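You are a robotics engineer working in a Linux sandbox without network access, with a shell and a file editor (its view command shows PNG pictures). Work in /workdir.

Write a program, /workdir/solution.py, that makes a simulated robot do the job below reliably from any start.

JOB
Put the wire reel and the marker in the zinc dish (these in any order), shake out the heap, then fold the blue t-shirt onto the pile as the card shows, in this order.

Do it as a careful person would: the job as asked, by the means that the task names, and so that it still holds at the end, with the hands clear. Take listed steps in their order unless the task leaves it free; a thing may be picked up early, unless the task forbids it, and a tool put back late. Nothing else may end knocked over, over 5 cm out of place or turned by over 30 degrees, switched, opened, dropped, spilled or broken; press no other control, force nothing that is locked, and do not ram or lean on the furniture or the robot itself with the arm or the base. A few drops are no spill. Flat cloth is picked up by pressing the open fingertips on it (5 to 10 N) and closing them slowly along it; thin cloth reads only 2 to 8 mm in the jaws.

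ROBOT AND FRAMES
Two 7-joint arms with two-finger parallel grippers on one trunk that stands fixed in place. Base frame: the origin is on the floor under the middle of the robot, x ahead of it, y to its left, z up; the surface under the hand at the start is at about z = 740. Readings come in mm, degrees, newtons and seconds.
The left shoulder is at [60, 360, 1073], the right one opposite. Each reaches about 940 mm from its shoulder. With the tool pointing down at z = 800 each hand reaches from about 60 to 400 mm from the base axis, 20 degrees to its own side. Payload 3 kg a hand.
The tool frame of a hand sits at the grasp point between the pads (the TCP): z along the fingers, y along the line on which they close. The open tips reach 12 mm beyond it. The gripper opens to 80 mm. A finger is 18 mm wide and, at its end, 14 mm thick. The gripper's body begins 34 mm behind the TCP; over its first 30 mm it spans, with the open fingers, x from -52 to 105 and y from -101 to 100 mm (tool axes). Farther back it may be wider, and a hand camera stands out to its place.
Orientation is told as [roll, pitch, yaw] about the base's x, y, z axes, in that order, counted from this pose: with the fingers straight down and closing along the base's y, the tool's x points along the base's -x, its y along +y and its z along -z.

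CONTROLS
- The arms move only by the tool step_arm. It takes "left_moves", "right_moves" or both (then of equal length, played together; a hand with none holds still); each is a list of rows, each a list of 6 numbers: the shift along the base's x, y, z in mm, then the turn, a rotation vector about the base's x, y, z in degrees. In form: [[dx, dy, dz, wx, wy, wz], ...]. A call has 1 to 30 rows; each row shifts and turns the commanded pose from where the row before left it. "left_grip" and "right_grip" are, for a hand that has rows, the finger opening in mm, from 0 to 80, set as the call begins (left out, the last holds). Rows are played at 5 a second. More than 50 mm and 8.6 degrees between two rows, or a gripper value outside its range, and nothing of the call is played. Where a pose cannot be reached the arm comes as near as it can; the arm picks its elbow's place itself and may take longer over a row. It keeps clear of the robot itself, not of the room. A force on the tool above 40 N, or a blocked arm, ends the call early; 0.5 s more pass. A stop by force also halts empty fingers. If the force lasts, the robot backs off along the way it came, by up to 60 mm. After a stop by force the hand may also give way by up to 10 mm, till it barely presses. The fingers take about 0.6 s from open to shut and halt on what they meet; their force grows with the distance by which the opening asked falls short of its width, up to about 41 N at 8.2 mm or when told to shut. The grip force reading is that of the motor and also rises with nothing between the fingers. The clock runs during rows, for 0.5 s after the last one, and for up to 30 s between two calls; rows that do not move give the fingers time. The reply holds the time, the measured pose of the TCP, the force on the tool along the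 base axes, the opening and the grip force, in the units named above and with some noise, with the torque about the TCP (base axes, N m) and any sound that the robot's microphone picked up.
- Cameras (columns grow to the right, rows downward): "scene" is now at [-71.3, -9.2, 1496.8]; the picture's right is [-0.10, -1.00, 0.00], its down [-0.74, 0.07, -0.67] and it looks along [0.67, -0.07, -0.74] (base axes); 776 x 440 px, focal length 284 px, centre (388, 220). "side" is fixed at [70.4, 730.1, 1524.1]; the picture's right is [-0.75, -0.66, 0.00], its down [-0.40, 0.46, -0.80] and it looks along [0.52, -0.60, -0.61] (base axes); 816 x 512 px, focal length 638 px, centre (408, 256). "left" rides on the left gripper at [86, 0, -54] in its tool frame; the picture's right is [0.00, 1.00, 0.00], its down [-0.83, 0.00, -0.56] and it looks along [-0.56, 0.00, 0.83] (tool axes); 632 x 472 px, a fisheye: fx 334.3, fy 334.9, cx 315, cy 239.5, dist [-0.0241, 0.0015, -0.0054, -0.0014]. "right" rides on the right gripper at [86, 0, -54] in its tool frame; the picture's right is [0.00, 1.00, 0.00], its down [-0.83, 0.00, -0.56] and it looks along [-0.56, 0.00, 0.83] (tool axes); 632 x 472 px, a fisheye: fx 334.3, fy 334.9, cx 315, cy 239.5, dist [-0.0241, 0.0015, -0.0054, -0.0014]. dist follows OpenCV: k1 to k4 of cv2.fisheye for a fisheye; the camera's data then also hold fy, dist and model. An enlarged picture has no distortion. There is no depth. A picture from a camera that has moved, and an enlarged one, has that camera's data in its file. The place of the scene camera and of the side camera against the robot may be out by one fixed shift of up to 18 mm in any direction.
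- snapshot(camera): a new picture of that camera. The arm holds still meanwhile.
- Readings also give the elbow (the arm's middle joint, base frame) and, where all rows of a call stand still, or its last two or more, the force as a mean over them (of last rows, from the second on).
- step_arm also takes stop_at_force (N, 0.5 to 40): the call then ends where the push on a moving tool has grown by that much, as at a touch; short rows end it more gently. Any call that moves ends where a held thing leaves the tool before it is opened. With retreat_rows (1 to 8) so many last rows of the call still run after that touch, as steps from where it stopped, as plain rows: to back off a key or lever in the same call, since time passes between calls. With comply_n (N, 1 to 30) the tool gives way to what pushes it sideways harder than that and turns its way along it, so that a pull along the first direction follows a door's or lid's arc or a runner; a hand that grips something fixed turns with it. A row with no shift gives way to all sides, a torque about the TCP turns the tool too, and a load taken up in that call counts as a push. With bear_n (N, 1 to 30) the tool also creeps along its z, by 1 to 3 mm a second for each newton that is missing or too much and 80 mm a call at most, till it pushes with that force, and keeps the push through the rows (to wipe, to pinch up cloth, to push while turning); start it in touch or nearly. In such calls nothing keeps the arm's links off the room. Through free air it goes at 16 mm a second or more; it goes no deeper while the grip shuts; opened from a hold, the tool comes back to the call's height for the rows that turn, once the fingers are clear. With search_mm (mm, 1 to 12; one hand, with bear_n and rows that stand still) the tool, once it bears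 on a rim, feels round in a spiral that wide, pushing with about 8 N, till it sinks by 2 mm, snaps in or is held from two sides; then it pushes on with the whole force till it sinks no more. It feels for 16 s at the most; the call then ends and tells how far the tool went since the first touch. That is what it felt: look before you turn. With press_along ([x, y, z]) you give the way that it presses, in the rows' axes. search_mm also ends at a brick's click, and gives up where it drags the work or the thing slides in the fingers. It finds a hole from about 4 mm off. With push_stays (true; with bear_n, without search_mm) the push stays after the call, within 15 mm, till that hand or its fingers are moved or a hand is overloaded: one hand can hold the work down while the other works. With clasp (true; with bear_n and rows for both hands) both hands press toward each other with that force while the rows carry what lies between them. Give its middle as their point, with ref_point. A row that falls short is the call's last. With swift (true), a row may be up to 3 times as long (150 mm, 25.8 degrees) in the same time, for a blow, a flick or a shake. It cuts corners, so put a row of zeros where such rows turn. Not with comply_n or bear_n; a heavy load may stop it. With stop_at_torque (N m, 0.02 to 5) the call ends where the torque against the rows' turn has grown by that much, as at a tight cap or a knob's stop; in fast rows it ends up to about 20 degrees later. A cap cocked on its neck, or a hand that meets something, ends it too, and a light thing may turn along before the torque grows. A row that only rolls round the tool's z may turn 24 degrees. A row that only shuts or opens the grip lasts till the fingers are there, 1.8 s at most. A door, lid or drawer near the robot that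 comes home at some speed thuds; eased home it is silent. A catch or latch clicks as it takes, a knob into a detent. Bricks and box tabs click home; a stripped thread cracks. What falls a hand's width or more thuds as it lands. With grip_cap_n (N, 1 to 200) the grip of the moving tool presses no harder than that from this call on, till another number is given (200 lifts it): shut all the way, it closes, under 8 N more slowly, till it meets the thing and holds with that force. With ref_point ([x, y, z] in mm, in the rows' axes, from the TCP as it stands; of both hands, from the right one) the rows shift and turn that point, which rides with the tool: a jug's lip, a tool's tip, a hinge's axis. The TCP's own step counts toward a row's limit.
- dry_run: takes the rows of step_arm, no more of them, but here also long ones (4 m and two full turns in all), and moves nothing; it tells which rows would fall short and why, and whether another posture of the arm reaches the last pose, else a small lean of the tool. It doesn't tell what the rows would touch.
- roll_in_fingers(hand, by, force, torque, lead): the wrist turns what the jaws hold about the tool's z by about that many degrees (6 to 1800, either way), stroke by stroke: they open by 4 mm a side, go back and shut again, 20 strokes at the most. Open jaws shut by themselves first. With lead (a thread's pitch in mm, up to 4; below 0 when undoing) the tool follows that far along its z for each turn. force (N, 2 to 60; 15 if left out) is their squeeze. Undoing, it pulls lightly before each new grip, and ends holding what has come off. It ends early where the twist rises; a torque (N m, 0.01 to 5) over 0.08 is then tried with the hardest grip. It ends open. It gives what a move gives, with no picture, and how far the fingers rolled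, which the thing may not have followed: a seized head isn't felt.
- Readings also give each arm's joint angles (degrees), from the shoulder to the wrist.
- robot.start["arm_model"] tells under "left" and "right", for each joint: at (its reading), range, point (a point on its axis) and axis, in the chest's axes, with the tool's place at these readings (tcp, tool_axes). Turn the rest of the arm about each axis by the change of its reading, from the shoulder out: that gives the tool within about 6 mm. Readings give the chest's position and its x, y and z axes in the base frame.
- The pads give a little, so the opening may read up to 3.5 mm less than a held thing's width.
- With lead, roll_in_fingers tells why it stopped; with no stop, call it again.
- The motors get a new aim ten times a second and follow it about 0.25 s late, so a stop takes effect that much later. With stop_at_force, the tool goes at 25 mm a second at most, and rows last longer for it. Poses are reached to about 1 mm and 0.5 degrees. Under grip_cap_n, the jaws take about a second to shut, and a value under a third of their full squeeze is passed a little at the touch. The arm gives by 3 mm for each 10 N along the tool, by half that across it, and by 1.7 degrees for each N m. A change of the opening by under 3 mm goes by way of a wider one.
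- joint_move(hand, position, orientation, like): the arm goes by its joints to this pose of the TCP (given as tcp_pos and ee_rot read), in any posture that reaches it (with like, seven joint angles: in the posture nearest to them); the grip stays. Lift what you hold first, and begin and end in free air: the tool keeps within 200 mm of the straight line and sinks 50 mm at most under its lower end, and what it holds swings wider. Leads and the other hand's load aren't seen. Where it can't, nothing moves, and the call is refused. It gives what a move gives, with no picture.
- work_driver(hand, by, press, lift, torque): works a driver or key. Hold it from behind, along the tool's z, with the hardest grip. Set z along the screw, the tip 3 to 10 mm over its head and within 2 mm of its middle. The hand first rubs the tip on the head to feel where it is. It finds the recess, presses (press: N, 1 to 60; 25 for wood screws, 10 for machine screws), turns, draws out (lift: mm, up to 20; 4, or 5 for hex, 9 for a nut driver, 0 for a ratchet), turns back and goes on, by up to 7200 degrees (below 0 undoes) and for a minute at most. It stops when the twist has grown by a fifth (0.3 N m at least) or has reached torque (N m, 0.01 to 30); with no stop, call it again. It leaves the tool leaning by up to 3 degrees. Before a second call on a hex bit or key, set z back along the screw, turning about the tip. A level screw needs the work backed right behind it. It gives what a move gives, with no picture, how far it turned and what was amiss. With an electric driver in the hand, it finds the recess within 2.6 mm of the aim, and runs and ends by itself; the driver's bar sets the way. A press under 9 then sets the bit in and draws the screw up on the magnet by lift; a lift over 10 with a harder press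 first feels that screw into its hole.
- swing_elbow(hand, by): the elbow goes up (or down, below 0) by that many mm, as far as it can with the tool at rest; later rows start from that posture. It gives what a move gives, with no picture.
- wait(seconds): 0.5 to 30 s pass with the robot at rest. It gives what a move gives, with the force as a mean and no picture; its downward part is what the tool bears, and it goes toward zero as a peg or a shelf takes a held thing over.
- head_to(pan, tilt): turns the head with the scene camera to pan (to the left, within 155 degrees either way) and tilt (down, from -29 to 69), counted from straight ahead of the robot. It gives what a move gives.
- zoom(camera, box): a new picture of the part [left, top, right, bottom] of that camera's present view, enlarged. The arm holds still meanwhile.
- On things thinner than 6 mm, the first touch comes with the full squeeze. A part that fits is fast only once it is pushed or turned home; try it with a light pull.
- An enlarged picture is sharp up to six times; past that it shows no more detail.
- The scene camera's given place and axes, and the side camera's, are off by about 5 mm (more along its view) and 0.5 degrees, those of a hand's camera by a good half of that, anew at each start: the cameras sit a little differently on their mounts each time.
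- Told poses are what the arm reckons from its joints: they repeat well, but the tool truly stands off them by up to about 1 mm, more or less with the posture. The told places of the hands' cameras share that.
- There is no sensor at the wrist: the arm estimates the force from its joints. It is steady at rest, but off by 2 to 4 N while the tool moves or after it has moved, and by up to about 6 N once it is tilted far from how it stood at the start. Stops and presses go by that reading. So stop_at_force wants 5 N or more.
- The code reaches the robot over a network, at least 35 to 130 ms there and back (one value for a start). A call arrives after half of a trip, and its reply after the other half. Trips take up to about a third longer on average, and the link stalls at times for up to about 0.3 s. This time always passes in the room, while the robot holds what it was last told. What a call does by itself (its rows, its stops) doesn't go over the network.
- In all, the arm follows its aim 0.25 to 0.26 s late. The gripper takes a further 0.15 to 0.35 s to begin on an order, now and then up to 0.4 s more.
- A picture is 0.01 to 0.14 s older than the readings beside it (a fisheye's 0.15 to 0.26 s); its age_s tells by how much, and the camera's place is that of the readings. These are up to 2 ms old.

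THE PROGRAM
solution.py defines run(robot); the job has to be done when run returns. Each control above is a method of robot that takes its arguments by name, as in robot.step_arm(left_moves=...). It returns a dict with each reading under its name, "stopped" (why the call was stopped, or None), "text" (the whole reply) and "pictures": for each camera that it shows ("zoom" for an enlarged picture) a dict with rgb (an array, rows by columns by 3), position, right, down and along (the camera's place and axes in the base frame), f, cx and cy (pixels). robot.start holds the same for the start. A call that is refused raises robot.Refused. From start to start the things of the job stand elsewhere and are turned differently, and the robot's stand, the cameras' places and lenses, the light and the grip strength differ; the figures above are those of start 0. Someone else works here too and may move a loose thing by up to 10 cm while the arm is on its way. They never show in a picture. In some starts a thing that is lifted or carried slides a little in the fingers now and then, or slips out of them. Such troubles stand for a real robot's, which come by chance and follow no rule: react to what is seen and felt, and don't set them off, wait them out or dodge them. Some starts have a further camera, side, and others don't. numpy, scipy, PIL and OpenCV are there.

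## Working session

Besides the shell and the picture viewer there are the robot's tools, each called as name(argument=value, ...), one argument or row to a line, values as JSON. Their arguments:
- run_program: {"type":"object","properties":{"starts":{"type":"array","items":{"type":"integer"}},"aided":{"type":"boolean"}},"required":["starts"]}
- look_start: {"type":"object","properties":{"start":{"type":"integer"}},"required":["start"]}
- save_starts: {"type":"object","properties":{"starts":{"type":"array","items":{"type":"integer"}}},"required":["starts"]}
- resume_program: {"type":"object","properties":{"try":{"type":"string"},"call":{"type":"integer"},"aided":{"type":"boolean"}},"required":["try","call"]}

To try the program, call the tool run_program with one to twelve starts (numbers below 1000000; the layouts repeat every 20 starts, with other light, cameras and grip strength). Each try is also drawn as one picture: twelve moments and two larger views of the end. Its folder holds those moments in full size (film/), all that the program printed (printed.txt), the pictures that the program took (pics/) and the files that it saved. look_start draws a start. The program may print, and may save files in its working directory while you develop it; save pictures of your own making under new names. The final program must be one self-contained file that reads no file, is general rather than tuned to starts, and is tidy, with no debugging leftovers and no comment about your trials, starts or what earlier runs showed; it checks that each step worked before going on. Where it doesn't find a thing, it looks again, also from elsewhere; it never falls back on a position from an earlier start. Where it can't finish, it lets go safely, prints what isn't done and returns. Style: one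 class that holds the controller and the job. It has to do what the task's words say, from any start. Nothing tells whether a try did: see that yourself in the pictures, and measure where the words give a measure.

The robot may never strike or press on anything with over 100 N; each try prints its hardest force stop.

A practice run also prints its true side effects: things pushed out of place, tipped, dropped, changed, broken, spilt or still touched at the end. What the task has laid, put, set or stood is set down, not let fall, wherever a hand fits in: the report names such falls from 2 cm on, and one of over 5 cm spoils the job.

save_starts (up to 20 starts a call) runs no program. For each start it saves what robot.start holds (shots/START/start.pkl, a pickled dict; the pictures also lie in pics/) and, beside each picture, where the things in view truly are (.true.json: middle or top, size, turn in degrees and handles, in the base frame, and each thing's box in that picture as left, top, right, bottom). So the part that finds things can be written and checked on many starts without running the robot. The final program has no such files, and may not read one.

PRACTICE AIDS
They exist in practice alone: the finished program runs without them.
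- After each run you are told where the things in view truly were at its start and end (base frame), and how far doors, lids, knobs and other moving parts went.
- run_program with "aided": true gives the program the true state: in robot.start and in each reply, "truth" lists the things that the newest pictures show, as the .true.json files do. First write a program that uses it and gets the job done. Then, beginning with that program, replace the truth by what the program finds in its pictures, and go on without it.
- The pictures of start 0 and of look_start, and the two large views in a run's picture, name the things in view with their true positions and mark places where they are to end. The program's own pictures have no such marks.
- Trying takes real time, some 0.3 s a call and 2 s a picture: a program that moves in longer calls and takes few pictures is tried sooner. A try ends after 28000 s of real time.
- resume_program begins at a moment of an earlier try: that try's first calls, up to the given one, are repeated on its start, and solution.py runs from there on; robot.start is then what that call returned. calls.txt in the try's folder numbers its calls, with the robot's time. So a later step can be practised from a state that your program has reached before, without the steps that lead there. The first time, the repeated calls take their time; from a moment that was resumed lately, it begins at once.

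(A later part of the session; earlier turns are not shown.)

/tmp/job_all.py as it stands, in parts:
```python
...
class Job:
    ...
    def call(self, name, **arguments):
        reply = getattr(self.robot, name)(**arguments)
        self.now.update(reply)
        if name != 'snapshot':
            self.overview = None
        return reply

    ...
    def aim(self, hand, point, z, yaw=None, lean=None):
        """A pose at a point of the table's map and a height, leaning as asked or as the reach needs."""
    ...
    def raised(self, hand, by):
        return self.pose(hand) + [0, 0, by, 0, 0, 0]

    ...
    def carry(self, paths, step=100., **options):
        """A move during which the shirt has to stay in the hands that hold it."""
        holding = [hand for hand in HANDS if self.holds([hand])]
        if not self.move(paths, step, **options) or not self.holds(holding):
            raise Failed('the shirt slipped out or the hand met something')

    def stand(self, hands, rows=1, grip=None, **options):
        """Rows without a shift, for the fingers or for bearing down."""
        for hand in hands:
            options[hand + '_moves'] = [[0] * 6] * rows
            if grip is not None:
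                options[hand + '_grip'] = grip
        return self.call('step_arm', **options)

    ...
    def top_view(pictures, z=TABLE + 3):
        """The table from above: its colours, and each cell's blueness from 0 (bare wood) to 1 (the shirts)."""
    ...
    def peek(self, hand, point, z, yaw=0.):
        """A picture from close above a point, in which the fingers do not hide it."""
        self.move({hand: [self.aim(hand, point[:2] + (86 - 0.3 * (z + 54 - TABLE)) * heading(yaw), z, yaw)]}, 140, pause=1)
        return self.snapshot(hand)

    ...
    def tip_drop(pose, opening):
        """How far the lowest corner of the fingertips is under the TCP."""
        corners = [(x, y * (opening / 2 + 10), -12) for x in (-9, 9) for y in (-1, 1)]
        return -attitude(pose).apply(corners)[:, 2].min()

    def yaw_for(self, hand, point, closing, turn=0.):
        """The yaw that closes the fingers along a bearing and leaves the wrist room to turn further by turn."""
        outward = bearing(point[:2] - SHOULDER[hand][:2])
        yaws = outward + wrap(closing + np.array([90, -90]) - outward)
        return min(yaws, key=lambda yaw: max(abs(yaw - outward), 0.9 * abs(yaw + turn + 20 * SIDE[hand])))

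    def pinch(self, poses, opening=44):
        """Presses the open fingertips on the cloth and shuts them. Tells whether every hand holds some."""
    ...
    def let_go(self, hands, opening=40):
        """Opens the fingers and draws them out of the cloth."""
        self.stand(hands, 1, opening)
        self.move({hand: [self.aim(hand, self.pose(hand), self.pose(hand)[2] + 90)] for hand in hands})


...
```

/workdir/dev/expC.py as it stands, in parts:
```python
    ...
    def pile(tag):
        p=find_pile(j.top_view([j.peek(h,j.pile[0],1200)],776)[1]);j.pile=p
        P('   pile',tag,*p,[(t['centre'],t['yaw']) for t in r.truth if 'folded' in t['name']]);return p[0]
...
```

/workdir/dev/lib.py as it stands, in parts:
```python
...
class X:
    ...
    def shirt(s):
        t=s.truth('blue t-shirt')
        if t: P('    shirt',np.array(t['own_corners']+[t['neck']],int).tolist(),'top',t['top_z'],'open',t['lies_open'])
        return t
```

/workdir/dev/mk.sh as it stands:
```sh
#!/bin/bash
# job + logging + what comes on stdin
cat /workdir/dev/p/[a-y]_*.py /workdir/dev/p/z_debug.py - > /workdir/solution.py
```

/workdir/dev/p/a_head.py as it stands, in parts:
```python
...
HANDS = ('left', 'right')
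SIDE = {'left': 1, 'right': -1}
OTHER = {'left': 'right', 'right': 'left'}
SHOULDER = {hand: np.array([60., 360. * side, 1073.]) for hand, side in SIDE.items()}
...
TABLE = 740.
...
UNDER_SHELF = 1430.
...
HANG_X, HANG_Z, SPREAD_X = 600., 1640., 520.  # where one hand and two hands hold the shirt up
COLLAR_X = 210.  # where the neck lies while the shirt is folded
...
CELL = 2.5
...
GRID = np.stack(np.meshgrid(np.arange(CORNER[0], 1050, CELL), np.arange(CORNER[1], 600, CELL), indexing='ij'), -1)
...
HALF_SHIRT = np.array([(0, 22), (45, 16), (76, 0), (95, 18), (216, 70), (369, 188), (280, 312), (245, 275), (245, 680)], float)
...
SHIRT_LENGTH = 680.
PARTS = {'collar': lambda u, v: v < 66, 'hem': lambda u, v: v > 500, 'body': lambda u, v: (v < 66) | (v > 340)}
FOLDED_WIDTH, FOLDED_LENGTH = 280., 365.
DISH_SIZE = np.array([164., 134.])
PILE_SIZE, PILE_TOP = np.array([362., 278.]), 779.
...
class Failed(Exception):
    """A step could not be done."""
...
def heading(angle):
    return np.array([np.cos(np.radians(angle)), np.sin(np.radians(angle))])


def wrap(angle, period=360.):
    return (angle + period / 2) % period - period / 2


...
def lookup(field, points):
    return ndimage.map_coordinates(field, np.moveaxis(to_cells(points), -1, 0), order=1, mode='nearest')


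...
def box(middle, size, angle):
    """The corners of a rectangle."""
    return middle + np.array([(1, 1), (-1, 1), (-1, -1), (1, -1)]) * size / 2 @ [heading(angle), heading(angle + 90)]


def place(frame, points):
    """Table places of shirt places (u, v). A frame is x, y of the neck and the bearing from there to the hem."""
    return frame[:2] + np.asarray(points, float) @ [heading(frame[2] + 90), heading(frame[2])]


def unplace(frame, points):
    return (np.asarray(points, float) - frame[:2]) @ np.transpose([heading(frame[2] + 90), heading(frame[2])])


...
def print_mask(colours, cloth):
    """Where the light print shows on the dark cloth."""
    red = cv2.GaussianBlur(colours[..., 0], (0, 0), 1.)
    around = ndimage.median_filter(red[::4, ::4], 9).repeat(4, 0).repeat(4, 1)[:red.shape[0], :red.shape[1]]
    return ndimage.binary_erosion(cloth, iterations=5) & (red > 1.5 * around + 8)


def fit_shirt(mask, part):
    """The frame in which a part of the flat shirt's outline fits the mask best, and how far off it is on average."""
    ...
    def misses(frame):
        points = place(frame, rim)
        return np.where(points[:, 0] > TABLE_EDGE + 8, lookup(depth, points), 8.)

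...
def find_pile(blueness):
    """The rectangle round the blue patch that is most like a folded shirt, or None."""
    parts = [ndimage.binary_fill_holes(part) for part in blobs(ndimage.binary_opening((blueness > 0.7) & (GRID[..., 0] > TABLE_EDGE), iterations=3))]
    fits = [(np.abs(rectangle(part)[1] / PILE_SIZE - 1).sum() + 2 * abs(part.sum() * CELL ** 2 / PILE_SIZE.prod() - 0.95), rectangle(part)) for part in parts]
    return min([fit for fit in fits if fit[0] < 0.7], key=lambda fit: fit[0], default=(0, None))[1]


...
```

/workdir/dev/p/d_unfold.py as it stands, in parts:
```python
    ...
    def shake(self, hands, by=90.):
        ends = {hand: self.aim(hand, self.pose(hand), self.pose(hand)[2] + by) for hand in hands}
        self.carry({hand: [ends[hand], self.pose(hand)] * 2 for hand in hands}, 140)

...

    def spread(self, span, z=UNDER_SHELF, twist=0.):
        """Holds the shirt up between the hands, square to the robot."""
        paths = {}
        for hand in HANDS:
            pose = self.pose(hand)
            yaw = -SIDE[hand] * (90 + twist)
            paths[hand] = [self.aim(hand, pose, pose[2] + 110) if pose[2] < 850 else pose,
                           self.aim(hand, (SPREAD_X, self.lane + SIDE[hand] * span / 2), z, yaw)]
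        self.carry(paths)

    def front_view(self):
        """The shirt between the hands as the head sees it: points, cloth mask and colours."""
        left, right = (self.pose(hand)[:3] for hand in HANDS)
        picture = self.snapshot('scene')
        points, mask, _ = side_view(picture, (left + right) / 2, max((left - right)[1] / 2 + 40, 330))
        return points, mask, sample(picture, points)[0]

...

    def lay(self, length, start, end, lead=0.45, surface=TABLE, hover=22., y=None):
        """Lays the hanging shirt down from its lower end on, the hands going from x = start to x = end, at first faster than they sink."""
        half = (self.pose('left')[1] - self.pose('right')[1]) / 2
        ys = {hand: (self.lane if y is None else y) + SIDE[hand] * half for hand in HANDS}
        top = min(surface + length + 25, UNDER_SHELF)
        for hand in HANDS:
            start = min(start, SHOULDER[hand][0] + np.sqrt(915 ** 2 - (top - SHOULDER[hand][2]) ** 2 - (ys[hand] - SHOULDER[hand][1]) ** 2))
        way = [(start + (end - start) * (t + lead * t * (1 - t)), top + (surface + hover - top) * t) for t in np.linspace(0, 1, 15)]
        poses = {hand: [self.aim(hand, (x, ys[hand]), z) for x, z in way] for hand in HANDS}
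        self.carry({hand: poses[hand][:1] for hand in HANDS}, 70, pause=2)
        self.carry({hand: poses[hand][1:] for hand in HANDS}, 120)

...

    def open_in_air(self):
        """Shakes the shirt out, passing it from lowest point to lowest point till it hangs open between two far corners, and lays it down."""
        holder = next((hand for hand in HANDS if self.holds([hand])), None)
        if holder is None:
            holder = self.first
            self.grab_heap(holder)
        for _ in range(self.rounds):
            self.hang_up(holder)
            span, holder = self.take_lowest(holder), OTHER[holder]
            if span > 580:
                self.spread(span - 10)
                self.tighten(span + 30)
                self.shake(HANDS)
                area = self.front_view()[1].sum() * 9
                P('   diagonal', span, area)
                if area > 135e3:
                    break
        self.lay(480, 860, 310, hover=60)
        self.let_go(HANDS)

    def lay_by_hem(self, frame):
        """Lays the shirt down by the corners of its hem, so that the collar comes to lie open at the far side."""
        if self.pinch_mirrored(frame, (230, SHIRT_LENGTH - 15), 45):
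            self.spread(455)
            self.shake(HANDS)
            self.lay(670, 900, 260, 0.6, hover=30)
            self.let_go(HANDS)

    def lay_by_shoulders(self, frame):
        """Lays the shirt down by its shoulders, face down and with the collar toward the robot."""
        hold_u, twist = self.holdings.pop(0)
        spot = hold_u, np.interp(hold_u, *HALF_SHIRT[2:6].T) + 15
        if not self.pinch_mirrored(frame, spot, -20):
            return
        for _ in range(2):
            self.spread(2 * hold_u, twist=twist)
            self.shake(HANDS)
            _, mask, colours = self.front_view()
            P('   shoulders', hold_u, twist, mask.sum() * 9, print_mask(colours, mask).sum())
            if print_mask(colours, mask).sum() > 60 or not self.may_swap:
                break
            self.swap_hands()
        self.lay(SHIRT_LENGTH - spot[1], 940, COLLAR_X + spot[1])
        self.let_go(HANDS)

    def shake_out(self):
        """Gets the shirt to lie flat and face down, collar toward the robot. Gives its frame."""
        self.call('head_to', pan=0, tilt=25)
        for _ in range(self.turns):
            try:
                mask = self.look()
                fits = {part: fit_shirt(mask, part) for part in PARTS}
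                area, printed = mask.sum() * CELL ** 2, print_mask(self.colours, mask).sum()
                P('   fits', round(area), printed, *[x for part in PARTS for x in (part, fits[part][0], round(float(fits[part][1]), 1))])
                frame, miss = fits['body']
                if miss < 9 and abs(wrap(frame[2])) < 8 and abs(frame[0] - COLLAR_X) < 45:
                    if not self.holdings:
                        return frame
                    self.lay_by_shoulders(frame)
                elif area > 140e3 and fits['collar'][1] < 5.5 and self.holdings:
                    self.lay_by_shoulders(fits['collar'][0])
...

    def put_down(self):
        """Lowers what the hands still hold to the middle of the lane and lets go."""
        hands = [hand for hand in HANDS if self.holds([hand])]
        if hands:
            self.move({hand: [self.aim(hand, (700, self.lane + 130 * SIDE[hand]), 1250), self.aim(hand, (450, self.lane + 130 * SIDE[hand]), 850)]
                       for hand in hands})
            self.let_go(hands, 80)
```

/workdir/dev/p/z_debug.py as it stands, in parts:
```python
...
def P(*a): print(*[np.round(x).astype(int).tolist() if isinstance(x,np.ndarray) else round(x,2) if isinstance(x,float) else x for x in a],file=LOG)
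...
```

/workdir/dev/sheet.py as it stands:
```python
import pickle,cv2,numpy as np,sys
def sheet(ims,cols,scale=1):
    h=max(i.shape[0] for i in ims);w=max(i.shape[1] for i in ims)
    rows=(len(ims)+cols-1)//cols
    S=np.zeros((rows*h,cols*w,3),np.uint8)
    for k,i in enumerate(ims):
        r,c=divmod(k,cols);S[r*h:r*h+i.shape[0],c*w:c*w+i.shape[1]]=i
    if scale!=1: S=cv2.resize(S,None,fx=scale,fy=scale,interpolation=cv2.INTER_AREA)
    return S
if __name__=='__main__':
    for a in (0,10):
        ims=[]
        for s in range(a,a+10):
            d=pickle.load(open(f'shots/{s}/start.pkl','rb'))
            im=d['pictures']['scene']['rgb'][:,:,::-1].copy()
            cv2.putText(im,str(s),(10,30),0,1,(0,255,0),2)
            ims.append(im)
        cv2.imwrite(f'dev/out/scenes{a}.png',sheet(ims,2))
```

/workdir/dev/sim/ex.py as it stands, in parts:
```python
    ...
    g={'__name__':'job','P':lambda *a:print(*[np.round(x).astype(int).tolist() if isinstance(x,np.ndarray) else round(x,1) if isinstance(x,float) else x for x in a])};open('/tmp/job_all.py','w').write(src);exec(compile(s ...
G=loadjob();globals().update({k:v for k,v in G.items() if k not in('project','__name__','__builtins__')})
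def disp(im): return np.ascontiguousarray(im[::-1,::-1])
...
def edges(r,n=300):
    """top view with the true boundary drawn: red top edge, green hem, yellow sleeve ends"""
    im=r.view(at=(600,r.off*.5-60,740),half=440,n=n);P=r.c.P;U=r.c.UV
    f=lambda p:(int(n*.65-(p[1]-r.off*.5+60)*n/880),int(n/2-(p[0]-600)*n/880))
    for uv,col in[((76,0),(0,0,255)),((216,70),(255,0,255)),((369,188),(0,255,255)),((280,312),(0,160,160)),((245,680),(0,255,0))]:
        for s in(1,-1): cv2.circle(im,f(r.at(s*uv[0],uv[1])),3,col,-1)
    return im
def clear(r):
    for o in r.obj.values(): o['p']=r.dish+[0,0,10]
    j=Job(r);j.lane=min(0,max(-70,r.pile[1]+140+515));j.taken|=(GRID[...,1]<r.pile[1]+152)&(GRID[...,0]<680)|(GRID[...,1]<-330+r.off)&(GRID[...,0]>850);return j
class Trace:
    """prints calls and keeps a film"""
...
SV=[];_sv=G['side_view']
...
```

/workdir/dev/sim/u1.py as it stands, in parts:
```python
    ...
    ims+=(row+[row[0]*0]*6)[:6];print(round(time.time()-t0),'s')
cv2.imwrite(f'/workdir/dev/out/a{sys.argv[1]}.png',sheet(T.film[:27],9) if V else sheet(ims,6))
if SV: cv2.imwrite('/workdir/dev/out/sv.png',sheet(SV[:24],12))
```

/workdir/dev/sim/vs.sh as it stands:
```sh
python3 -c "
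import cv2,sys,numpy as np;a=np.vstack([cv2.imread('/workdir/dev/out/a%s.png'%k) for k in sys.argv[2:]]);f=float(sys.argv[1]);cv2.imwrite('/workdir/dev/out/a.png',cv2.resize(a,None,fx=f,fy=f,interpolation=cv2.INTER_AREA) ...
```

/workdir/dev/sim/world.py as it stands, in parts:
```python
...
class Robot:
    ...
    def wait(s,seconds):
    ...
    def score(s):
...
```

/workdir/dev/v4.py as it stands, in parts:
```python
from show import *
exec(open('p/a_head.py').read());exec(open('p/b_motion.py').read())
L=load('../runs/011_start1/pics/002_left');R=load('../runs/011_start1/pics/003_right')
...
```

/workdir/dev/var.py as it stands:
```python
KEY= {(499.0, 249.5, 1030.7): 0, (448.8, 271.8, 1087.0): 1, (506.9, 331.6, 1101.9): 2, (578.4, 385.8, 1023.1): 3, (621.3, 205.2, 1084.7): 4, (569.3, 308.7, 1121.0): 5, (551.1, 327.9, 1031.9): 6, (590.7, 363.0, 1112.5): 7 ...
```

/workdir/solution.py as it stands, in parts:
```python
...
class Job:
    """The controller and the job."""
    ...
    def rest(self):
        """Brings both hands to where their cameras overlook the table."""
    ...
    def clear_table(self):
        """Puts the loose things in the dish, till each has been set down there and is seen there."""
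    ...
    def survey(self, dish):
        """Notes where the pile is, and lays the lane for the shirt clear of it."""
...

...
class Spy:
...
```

```bash
cd /workdir/dev; python3 - <<'E'
import re
s=open('p/a_head.py').read()
s=s.replace("'body': lambda u, v: (v < 66) | (v > 340)}","'body': lambda u, v: (v > 340) | (u > 175) & (v < 72)}")
s=s.replace("lookup(depth, points), 8.)","lookup(depth, points), 25.)")
s=s.replace("FOLDED_WIDTH, FOLDED_LENGTH = 280., 365.","FOLDED_WIDTH, FOLDED_LENGTH = 280., 360.")
open('p/a_head.py','w').write(s)
s=open('p/d_unfold.py').read()
a=s.index("    def spread(");b=s.index("    def front_view")
s=s[:a]+'''    def span(self):
        return np.linalg.norm((self.pose('left') - self.pose('right'))[:2])

    def sweep(self, span, way, step=100., twist=0., **options):
        """Takes an edge that both hands hold through places (x, y, z, turn), the turn counted from square to the robot."""
        self.carry({hand: [self.aim(hand, (x, y) + side * span / 2 * heading(90 + turn), z, turn - side * (90 + twist)) for x, y, z, turn in way]
                    for hand, side in SIDE.items()}, step, **options)

    def spread(self, span, twist=0.):
        """Holds the shirt up between the hands, square to the robot."""
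        self.sweep(span, [(SPREAD_X, self.lane, UNDER_SHELF, 0)], twist=twist)

'''+s[b:]
a=s.index("    def lay(");b=s.index("    def open_in_air")
s=s[:a]+'''    def lay(self, length, start, end, y, lead=0.45, surface=TABLE, hover=22., twist=0.):
        """Lays the hanging shirt down from its lower end on, the hands going from x = start to x = end, at first faster than they sink."""
        span, top = self.span(), min(surface + length + 25, UNDER_SHELF)
        start = min(start, SHOULDER['left'][0] + np.sqrt(915 ** 2 - (top - SHOULDER['left'][2]) ** 2 - (abs(y) - span / 2 + SHOULDER['left'][1]) ** 2))
        way = [(start + (end - start) * (t + lead * t * (1 - t)), y, top + (surface + hover - top) * t, 0) for t in np.linspace(0, 1, 15)]
        self.sweep(span, way[:1], 70, twist, pause=2)
        self.sweep(span, way[1:], 120, twist)
        self.let_go(HANDS)

    def lay_sideways(self):
        """Lays the held edge down pointing away from the robot, where it can be taken up with the hands the other way round."""
        self.sweep(self.span(), [(520, -210, 1350, -45), (520, -260, 1130, -80), (520, -100, 930, -90), (520, 50, TABLE + 22, -90)], 70)
        self.let_go(HANDS)

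    def pinch_mirrored(self, frame, spot, closing, turn, opening=44):
        """Pinches a place on the shirt and its mirror image, so that a turn brings the hands square to the robot.

        closing is counted from the shirt's length toward its side."""
        poses = {}
        for hand in HANDS:
            side = SIDE[hand] * np.sign(heading(frame[2]) @ heading(-turn))
            poses[hand] = self.aim(hand, place(frame, [side * spot[0], spot[1]]), TABLE, side * closing - turn - 90 * SIDE[hand])
        if self.pinch(poses, opening):
            return True
        self.let_go(HANDS)
        return False

    def lift(self, span, turn, twist=0.):
        """Lifts the pinched edge, turns it square to the robot and shakes the shirt."""
        middle = (self.pose('left') + self.pose('right'))[:2] / 2
        self.sweep(span - 15, [(*middle, 880, -turn), (*(middle + [SPREAD_X, self.lane]) / 2, 1150, -turn / 2)])
        self.spread(span, twist)
        self.shake(HANDS)

'''+s[b:]
s=s.replace("if area > 135e3:","if area > 150e3:")
s=s.replace("""        self.lay(480, 860, 310, hover=60)
        self.let_go(HANDS)
""","""        self.lay(480, 860, 310, self.lane, hover=60)
""")
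a=s.index("    def lay_by_hem");b=s.index("    def put_down")
s=s[:a]+'''    def lay_by_hem(self, frame):
        """Lays the shirt down by the corners of its hem, so that the collar comes to lie open at the far side."""
        turn = wrap(-frame[2], 180)
        if self.pinch_mirrored(frame, (230, SHIRT_LENGTH - 15), 45, turn):
            self.lift(455, turn)
            self.lay(670, 900, 260, self.lane, 0.6, hover=30)

    def lay_by_shoulders(self, frame, face_up):
        """Lays the shirt down by its shoulders: face down with the collar toward the robot, if the hands are the right way round for that."""
        hold_u, twist = self.holdings[0]
        spot = hold_u, np.interp(hold_u, *HALF_SHIRT[2:6].T) + 15
        turn = wrap(180 * face_up - frame[2])
        if abs(turn) > 105:
            turn = wrap(turn + 180)
        if not self.pinch_mirrored(frame, spot, -20, turn):
            return
        self.lift(2 * hold_u, turn, twist)
        _, mask, colours = self.front_view()
        P('   shoulders', hold_u, twist, round(turn), mask.sum() * 9, print_mask(colours, mask).sum())
        if print_mask(colours, mask).sum() > 60:
            self.lay(SHIRT_LENGTH - spot[1], 940, COLLAR_X + 15 + spot[1], self.lane, twist=twist)
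            self.holdings = self.holdings[1:] + self.holdings[:1]
        else:
            self.lay_sideways()

    def shake_out(self):
        """Gets the shirt to lie flat and face down, collar toward the robot. Gives its frame."""
        self.call('head_to', pan=0, tilt=25)
        for _ in range(self.turns):
            try:
                mask = self.look()
                fits = {part: fit_shirt(mask, part) for part in PARTS}
                area, printed = mask.sum() * CELL ** 2, print_mask(self.colours, mask).sum()
                P('   fits', round(area), printed, *[x for part in PARTS for x in (part, fits[part][0], round(float(fits[part][1]), 1))])
                frame, miss = fits['body']
                if area > 260e3 and miss < 9:
                    if printed < 60 and abs(wrap(frame[2])) < 8 and abs(frame[0] - COLLAR_X) < 40:
                        return frame
                    self.lay_by_shoulders(frame, printed > 60)
                elif area > 120e3 and fits['collar'][1] < 5.5:
                    self.lay_by_shoulders(fits['collar'][0], printed > 60)
                elif area > 220e3 and fits['hem'][1] < 8:
                    self.lay_by_hem(fits['hem'][0])
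                else:
                    self.open_in_air()
            except Failed as trouble:
                print(trouble)
                P('FAILED', trouble)
                self.put_down()
        raise Failed('the shirt does not lie flat')

'''+s[b:]
open('p/d_unfold.py','w').write(s)
E
cat > p/e_fold.py <<'E'

    # ---- folding ----

    def turn_over(self, frame, moves, closing):
        """Pinches the shirt at a place (u, v) for each hand, carries it over in an arc to a second place and sets it down."""
        ends = {hand: place(frame, move) for hand, move in moves.items()}
        poses = {hand: self.aim(hand, start, TABLE, self.yaw_for(hand, start, frame[2] + closing)) for hand, (start, _) in ends.items()}
        if not self.pinch(poses, self.fold_opening):
            self.let_go(moves)
            return False
        arcs = {}
        for hand, (start, goal) in ends.items():
            height = 0.36 * np.linalg.norm(goal - start)
            arcs[hand] = [self.aim(hand, start + (goal - start) * (1 - np.cos(t)) / 2, TABLE + 20 + height * np.sin(t) ** 0.8)
                          for t in np.linspace(0, 3.1415, 9)[1:]]
            arcs[hand][-1][2] = TABLE + 8 + self.tip_drop(arcs[hand][-1], 10)
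        self.carry(arcs, 70)
        self.let_go(moves, self.fold_opening - 6)
        return True

    @staticmethod
    def widths(mask, frame, side):
        """For places down the shirt, their v and how far out the cloth reaches there on one side."""
        spots = np.stack(np.meshgrid(side * np.arange(0, 420, 2.), np.arange(50, SHIRT_LENGTH, 10.)), -1)
        covered = lookup(mask.astype(float), place(frame, spots)) > 0.5
        return spots[:, 0, 1], (covered * np.abs(spots[..., 0])).max(1)

    def fold_sides(self, frame):
        """Folds in the corners of the hem and the sleeves, then whatever still sticks out."""
        def inward(hand, u, v):
            return np.array([(u, v), (FOLDED_WIDTH - self.slack - u, v)]) * [SIDE[hand], 1]

        for sleeve_hand in HANDS:
            mask, hem_hand = self.look(), OTHER[sleeve_hand]
            v, u = self.widths(mask, frame, SIDE[sleeve_hand])
            at = np.argmax((u - 0.6 * np.abs(v - self.sleeve_v)) * (v < 340))
            moves = {sleeve_hand: inward(sleeve_hand, u[at] - 15, v[at])}
            v, u = self.widths(mask, frame, SIDE[hem_hand])
            moves[hem_hand] = inward(hem_hand, np.interp(self.hem_v, v, u) - 14, self.hem_v)
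            P('   fold', *moves.values())
            self.turn_over(frame, moves, self.fold_closing)
        for _ in range(self.tucks):
            mask, moves = self.look(), {}
            for hand in HANDS:
                v, u = self.widths(mask, frame, SIDE[hand])
                P('   widths', hand, u[::4])
                if u.max() > FOLDED_WIDTH / 2 + 18:
                    at = np.argmax(ndimage.gaussian_filter1d(u, 1.5))
                    moves[hand] = inward(hand, u[at] - 12, min(v[at], self.hem_v))
            if not moves:
                return
            for hand, move in moves.items():
                self.turn_over(frame, {hand: move}, self.fold_closing)

    def fold_hem(self, frame):
        """Folds the hem up to the shoulders. Gives how long the packet then is."""
        spots = unplace(frame, GRID[self.look()])
        hem = np.percentile(spots[np.abs(spots[:, 0]) < 110, 1], 99) - 12
        self.turn_over(frame, {hand: [(92 * SIDE[hand], hem), (92 * SIDE[hand], 2 * FOLDED_LENGTH - 10 - hem)] for hand in HANDS}, 0)
        spots = unplace(frame, GRID[self.look(TABLE + 10)])
        P('   packet', hem, spots.min(0), spots.max(0))
        return np.percentile(spots[np.abs(spots[:, 0]) < 110, 1], 99.5)

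    # ---- the pile ----

    def measure_pile(self, z=PILE_TOP - 3):
        """Notes where the pile is, as seen from straight above it."""
        for height in (1200, 1260):
            blueness = self.top_view([self.peek('right', self.pile[0], height)], z)[1]
            found = find_pile(blueness * (GRID[..., 1] < self.lane - FOLDED_WIDTH / 2 - 20))
            if found:
                P('   pile', *found)
                self.pile = found
                return found[0]
        raise Failed('the pile is not in sight')

    def pull_pile(self, y):
        """Slides the pile toward the middle of the table under the fingertips, till both hands reach it."""
        for _ in range(6):
            middle = self.measure_pile()
            if middle[1] > y - 20:
                return
            pose = self.aim('right', middle + [10, 0], PILE_TOP + 26, 0, (-self.pull_lean, 0))
            self.move({'right': [pose + [0, 0, 120, 0, 0, 0], pose]}, 100, 70)
            self.move({'right': [self.raised('right', -20)]}, 4, stop_at_force=6)
            self.stand(['right'], 3, bear_n=self.pull_n, press_along=[0, 0, -1])
            self.move({'right': [self.pose('right') + [0, y - middle[1] + 5, 0, 0, 0, 0]]}, self.pull_step, bear_n=self.pull_n, press_along=[0, 0, -1])
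            self.pile = (self.pose('right')[:2] + middle) / 2, *self.pile[1:]
            self.move({'right': [self.raised('right', 120)]})
        raise Failed('the pile could not be pulled into reach')

    def push_pile(self, y, z):
        """Pushes the pile back to its place by its side."""
        for _ in range(6):
            middle = self.measure_pile(z)
            if middle[1] < y + 12:
                return
            pose = self.aim('right', middle + [10, PILE_SIZE[1] / 2 + 38], TABLE + 16, 90, (0, -30))
            self.move({'right': [pose + [0, 0, 190, 0, 0, 0], pose + [0, 0, 30, 0, 0, 0]]}, 100, 78)
            self.move({'right': [pose]}, 15)
            self.move({'right': [pose + [0, y - middle[1] - 20, 0, 0, 0, 0]]}, 10)
            self.pile = middle + [0, min(0, self.pose('right')[1] - pose[1] + 20)], *self.pile[1:]
            self.move({'right': [self.pose('right') + [0, 30, up, 0, 0, 0] for up in (0, 150)]})
        raise Failed('the pile is not back in its place')

    def onto_pile(self, frame, length):
        """Takes the packet by its fold and lays it over on the pile, collar first."""
        turn = wrap(-frame[2], 180)
        if not self.pinch_mirrored(frame, (92, length - 8), 0, turn, 50):
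            return False
        near, y, x = box(*self.pile)[:, 0].min(), self.pile[0][1], self.pose('left')[0]
        self.sweep(184, [(x - 10, frame[1], 850, -turn), (x - 80, frame[1], 1020, 0), (x - 170, frame[1], PILE_TOP + length + 50, 0)], 70)
        self.lay(length, near + length + 35, near + 20, y, surface=PILE_TOP, hover=26)
        return True
E
cat > sim/u2.py <<'E'
from ex import *
ims=[];V=int(os.environ.get('V',0))
def setup(j,st):
    j.first=HANDS[st%2];j.holdings=[(170,15),(200,0)];j.rounds=4;j.turns=6;j.fold_opening=36;j.fold_closing=0;j.slack=6;j.sleeve_v=230;j.hem_v=640;j.tucks=2;j.pull_lean=20;j.pull_n=18;j.pull_step=15
for st in map(int,sys.argv[2:]):
    t0=time.time();r=Robot(st,c=18,flat=eval(os.environ.get('FLAT','None')));j=clear(r);j.robot=T=Trace(r,V);setup(j,st);row=[]
    look=j.look
    def spy(*a):
        m=look(*a)
        if (not a or a[0]==750) and (r.t>10 or 'FLAT' in os.environ): row.append(edges(r,170))
        return m
    j.look=spy
    try:
        F=j.shake_out();print(st,F,round(r.t));r.c.keep=4;r.c.cmax=.3
        j.fold_sides(F);L=j.fold_hem(F)
        d=j.lane-350-r.pile[1];r.pile[1]+=d;r.fixed[1]=box_(r.pile,[186,143,21],r.pR);j.pile=(r.pile[:2]-[12,0],np.array([345,275]),0)
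        P_=r.room[0];m=(P_[:,0]<670)&(P_[:,2]>739)&(P_[:,2]<780)&(np.arange(len(P_))>len(P_)-900)&(P_[:,1]<-300+r.off)&(P_[:,0]>250);P_[m,1]+=d
        j.onto_pile(F,L);r.wait(1);row.append(edges(r,170));print(r.score(),r.t)
    except Failed as e: print(st,'FAILED',e,round(r.t))
    ims+=(row[-12:]+[row[0]*0]*12)[:6 if len(row)<7 else 12];print(round(time.time()-t0),'s')
cv2.imwrite(f'/workdir/dev/out/a{sys.argv[1]}.png',sheet(T.film[:36],9) if V else sheet(ims,6))
if SV: cv2.imwrite('/workdir/dev/out/sv.png',sheet(SV[:24],12))
E
sed -i 's/^G=loadjob();/box_=box;G=loadjob();/' sim/ex.py
cd sim; export OMP_NUM_THREADS=1; (FLAT="(560,0,140,1)" python3 u2.py 1 3 > /tmp/o1 2>&1 &  FLAT="(560,0,20,1)" python3 u2.py 2 4 > /tmp/o2 2>&1; wait); cat /tmp/o1 /tmp/o2; sh vs.sh 1 1 2
```

```text
   fits 331988 688 collar [426, 317, -61] 4.2 hem [293, 215, -40] 1.5 body [295, 216, -40] 2.6
   shoulders 170 15 40 260613 0
   fits 199188 645 collar [526, 131, -92] 0.9 hem [313, 323, -66] 8.2 body [345, 332, -69] 12.2
   shoulders 170 15 -88 275913 483
   fits 277594 0 collar [513, 260, -85] 8.0 hem [187, 2, 0] 3.8 body [187, -1, 0] 5.9
3 [186.53495209  -0.77337559   0.31903802] 41
   fold [[217, 230], [57, 230]] [[-226, 640], [-48, 640]]
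   fold [[-213, 230], [-61, 230]] [[194, 640], [80, 640]]
   widths left [0, 148, 152, 150, 140, 154, 180, 170, 174, 178, 182, 178, 174, 162, 152, 140]
   widths right [0, 98, 118, 122, 126, 126, 120, 144, 146, 156, 164, 154, 144, 132, 122, 118]
   widths left [0, 168, 182, 186, 188, 190, 192, 196, 166, 156, 158, 174, 184, 192, 206, 194]
   widths right [0, 98, 118, 130, 140, 144, 178, 174, 170, 164, 152, 142, 138, 136, 126, 128]
   packet 661.2 [-173, 58] [217, 332]
{'far': -39, 'near': 47, 'left': 70, 'right': 13, 'top': 36, 'printup': 1.0, 'neck': [67.0, -13.0], 'indish': [True, True]} 127.02719999999054
20 s
   fits 298119 702 collar [904, -38, 180] 4.4 hem [594, -454, -250] 11.9 body [887, 116, -161] 10.4
   shoulders 170 15 0 247653 513
   fits 277856 0 collar [891, -149, 161] 5.3 hem [944, 6, -174] 10.7 body [945, 1, -175] 12.1
#19 26 pinch<pinch_mirrored l:883,65,797 r:751,-312,764 HIT left 26 [883.  65. 797.]
   shoulders 200 0 19 296280 0
   fits 209269 215 collar [476, 146, 269] 6.9 hem [957, -101, -179] 5.4 body [367, 345, -73] 10.8
   lowest 1185.5 [549, -101, 1214] 1.0
   lowest 923.8 [628, -114, 890] 0.5
   sag 60.5 713.6 723.8
   sag 65.0 723.8 735.4
   diagonal 723.6 182871
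   fits 195975 675 collar [568, -325, 134] 1.8 hem [971, -208, -183] 9.2 body [972, -190, -183] 13.9
   shoulders 200 0 46 283203 457
   fits 303938 0 collar [898, -140, 173] 10.8 hem [198, -65, 0] 3.5 body [198, -65, 0] 6.0
4 [198.43408571 -65.35723698  -0.3284117 ] 128
   fold [[251, 230], [23, 230]] [[-228, 640], [-46, 640]]
   fold [[-227, 230], [-47, 230]] [[174, 640], [100, 640]]
   widths left [116, 124, 124, 126, 126, 128, 128, 128, 126, 126, 128, 138, 146, 152, 156, 162]
   widths right [92, 104, 110, 116, 126, 128, 126, 130, 130, 138, 148, 142, 130, 122, 114, 106]
   widths left [118, 124, 126, 126, 124, 128, 128, 128, 128, 126, 128, 138, 146, 154, 156, 162]
   widths right [92, 104, 110, 116, 126, 128, 126, 130, 132, 140, 148, 140, 130, 124, 116, 106]
   packet 662.2 [-143, 46] [169, 334]
{'far': -77, 'near': 32, 'left': 15, 'right': 9, 'top': 33, 'printup': 1.0, 'neck': [83.0, 12.0], 'indish': [True, True]} 200.71680000003624
33 s
```

View /workdir/dev/out/a.png

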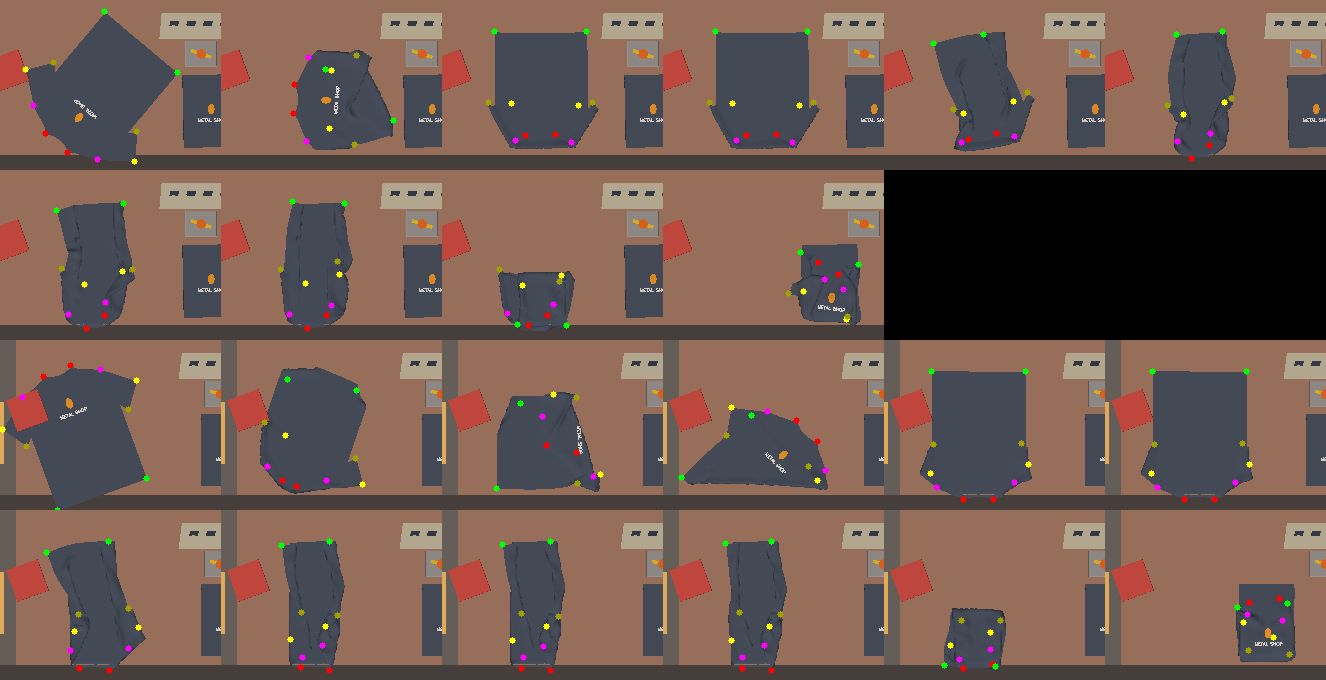

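```bash
cd /workdir/runs; cut -c1-110 005_start1/printed.txt | grep '^\[' | sed -n '8,40p' | cut -c1-60; echo; grep '^\[' 007_start14/printed.txt | cut -c1-50 | sed -n '12,60p'; cat 007_start14/calls.txt | head -5
```

```text
1 2.5 s step_arm
2 4.3 s step_arm
3 6.9 s step_arm
4 13.6 s step_arm
5 15.2 s step_arm
```

```bash
cd /workdir/runs; ls 005_start1 007_start14; cut -c1-100 005_start1/printed.txt | head -40; echo; cut -c1-90 007_start14/printed.txt | sed -n '1,70p'
```

```text
005_start1:
calls.txt
film
film.png
log.txt
pics
printed.txt
solution.py

007_start14:
calls.txt
film
film.png
log.txt
pics
printed.txt
solution.py
```

```bash
cd /workdir/runs; grep '^\[' 005_start1/log.txt | cut -c1-42 | sed -n '3,40p' | paste - - ; echo; grep '^\[' 007_start14/log.txt | cut -c1-42 | sed -n '10,60p' | paste - -
```

```text
[4.8 +1.8|7] head -60 15	[7.4 +2.6|11] head 60 15
[9.2 +1.8|15] head 0 69	[10.9 +1.7|18] head 0 30
[12.4 +1.5|20] grip 0(1) r:[450,-300,1100]	[13.8 +1.4|21] grip 80(1) r:[450,-300,1100
[16.0 +2.2|23] grip 0(3) r:[450,-300,1100]	[17.1 +1.1|25] open moving(3) r:[450,-300,
[18.8 +1.7|27] shut moving(3) r:[450,-300,	[20.3 +1.5|29] shake z(4) r:[450,-300,1100
[21.7 +1.4|30] shake x(4) r:[451,-301,1098	[23.1 +1.4|32] shake x50(4) r:[450,-300,10
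[25.1 +2.0|35] fast y(3) l:[451,597,1101] 	[27.3 +2.2|38] fast y(3) l:[450,304,1100] 
[28.8 +1.5|40] fast x(2) r:[740,-301,1099]	[31.2 +2.4|43] fast x(3) r:[302,-301,1102]
[33.2 +2.0|45] fast z(2) r:[448,-301,850] 	[34.7 +1.5|48] fast z(3) r:[450,-300,1290]
[36.3 +1.6|50] fast yaw(5) r:[450,-300,110	[38.0 +1.7|52] fast yaw(5) r:[450,-300,109
[39.8 +1.8|55] level fwd high(5) r:[600,-1	[42.5 +2.7|59] left level -y(6) l:[548,48,
[45.1 +2.6|66] left back(5) l:[450,300,109	[47.4 +2.3|69] left level -y cam down(6) l
[49.6 +2.2|75] left back(6) l:[450,300,110	[51.2 +1.6|77] left level -y cam back(4) l
[53.2 +2.0|82] left back(5) l:[450,300,110	[56.8 +3.6|87] down(3) l:[350,330,789] r[0
[57.6 +0.8|89] touch(1) l:[350,330,760] r[	[58.4 +0.8|90] bear(1) l:[349,330,759] r[0
[59.9 +1.5|92] bear shut(1) l:[350,330,758	[62.0 +2.1|95] up(1) l:[349,331,791] r[0,0
[63.1 +1.1|97] press(3) l:[350,330,753] r[	[64.8 +1.7|99] grip 0(1) l:[349,330,753] r
[66.2 +1.4|101] up(1) l:[350,330,791] r[0,	

[28.0 +1.5|39] grip 30(1) r:[732,-525,760]	[29.6 +1.6|40] up(5) r:[730,-525,944] r[0,
[31.5 +1.9|52] over heap(6) l:[480,330,100	[35.1 +3.6|125] grip 0(1) r:[496,-53,854] 
[37.7 +2.6|212] lift(10) r:[481,-1,1450] r	[39.0 +1.3|243] head 0 25
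[40.9 +1.9|295] approach(5) l:[409,-9,1082	[42.3 +1.4|336] grip 0(1) l:[409,-8,1082] 
[43.9 +1.6|422] level(4) l:[479,131,1399] 	[47.7 +3.8|531] let go(11) l:[480,0,1660] 
[49.2 +1.5|565] approach(4) r:[426,-2,935]	[51.0 +1.8|597] grip 0(1) r:[427,-2,935] r
[53.5 +2.5|667] spread(5) l:[480,333,1351]	[55.8 +2.3|710] taut(5) l:[480,374,1350] r
[57.9 +2.1|756] to start(3) l:[280,368,123	[62.3 +4.4|879] lay(15) l:[829,369,776] r[
[65.3 +3.0|920] let go(8) l:[422,399,1148]	[66.7 +1.4|922] head 0 50
[69.0 +2.3|935] over(6) l:[488,-54,768] r[	[70.6 +1.6|961] bear(5) l:[489,-54,756] r[
[73.6 +3.0|1023] shut(1) l:[490,-54,756] r	[76.2 +2.6|1086] lift(9) l:[478,201,1496] 
[77.6 +1.4|1104] head 0 25	[78.3 +0.7|1119] spread(1) l:[481,195,1500
[80.5 +2.2|1149] taut(5) l:[480,234,1499] 	[81.6 +1.1|1176] to start(2) l:[282,230,14
[85.6 +4.0|1257] lay(17) l:[827,230,777] r	[89.6 +4.0|1289] let go(8) l:[422,400,1150
[90.9 +1.3|1290] head 0 50	
```

```bash
cd /workdir/dev; cat > expD.py <<'E'
def run(robot):
    r=Spy(robot);j=Job(r);st=KEY[tuple(robot.start['left_tcp_pos'])]
    j.pull_lean,j.pull_n,j.pull_step=[(20,18,15),(20,22,25),(12,18,15),(28,18,15),(20,15,15),(20,18,30)][st%6];P('VAR',j.pull_lean,j.pull_n,j.pull_step)
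    tr=lambda:P('   TRUE',[(t['centre'],t['yaw']) for t in r.truth if 'folded' in t['name']])
    try:
        j.survey(j.clear_table())
        y=j.measure_pile()[1];tr()
        j.pull_pile(y+170);tr();j.push_pile(y,PILE_TOP-3);tr();j.rest()
    except Failed as e: P('FAILED',e)
E
(cat var.py; echo; cat expD.py) | ./mk.sh; python3 -c "import ast;ast.parse(open('/workdir/solution.py').read())"
```

```text
(no output)
```

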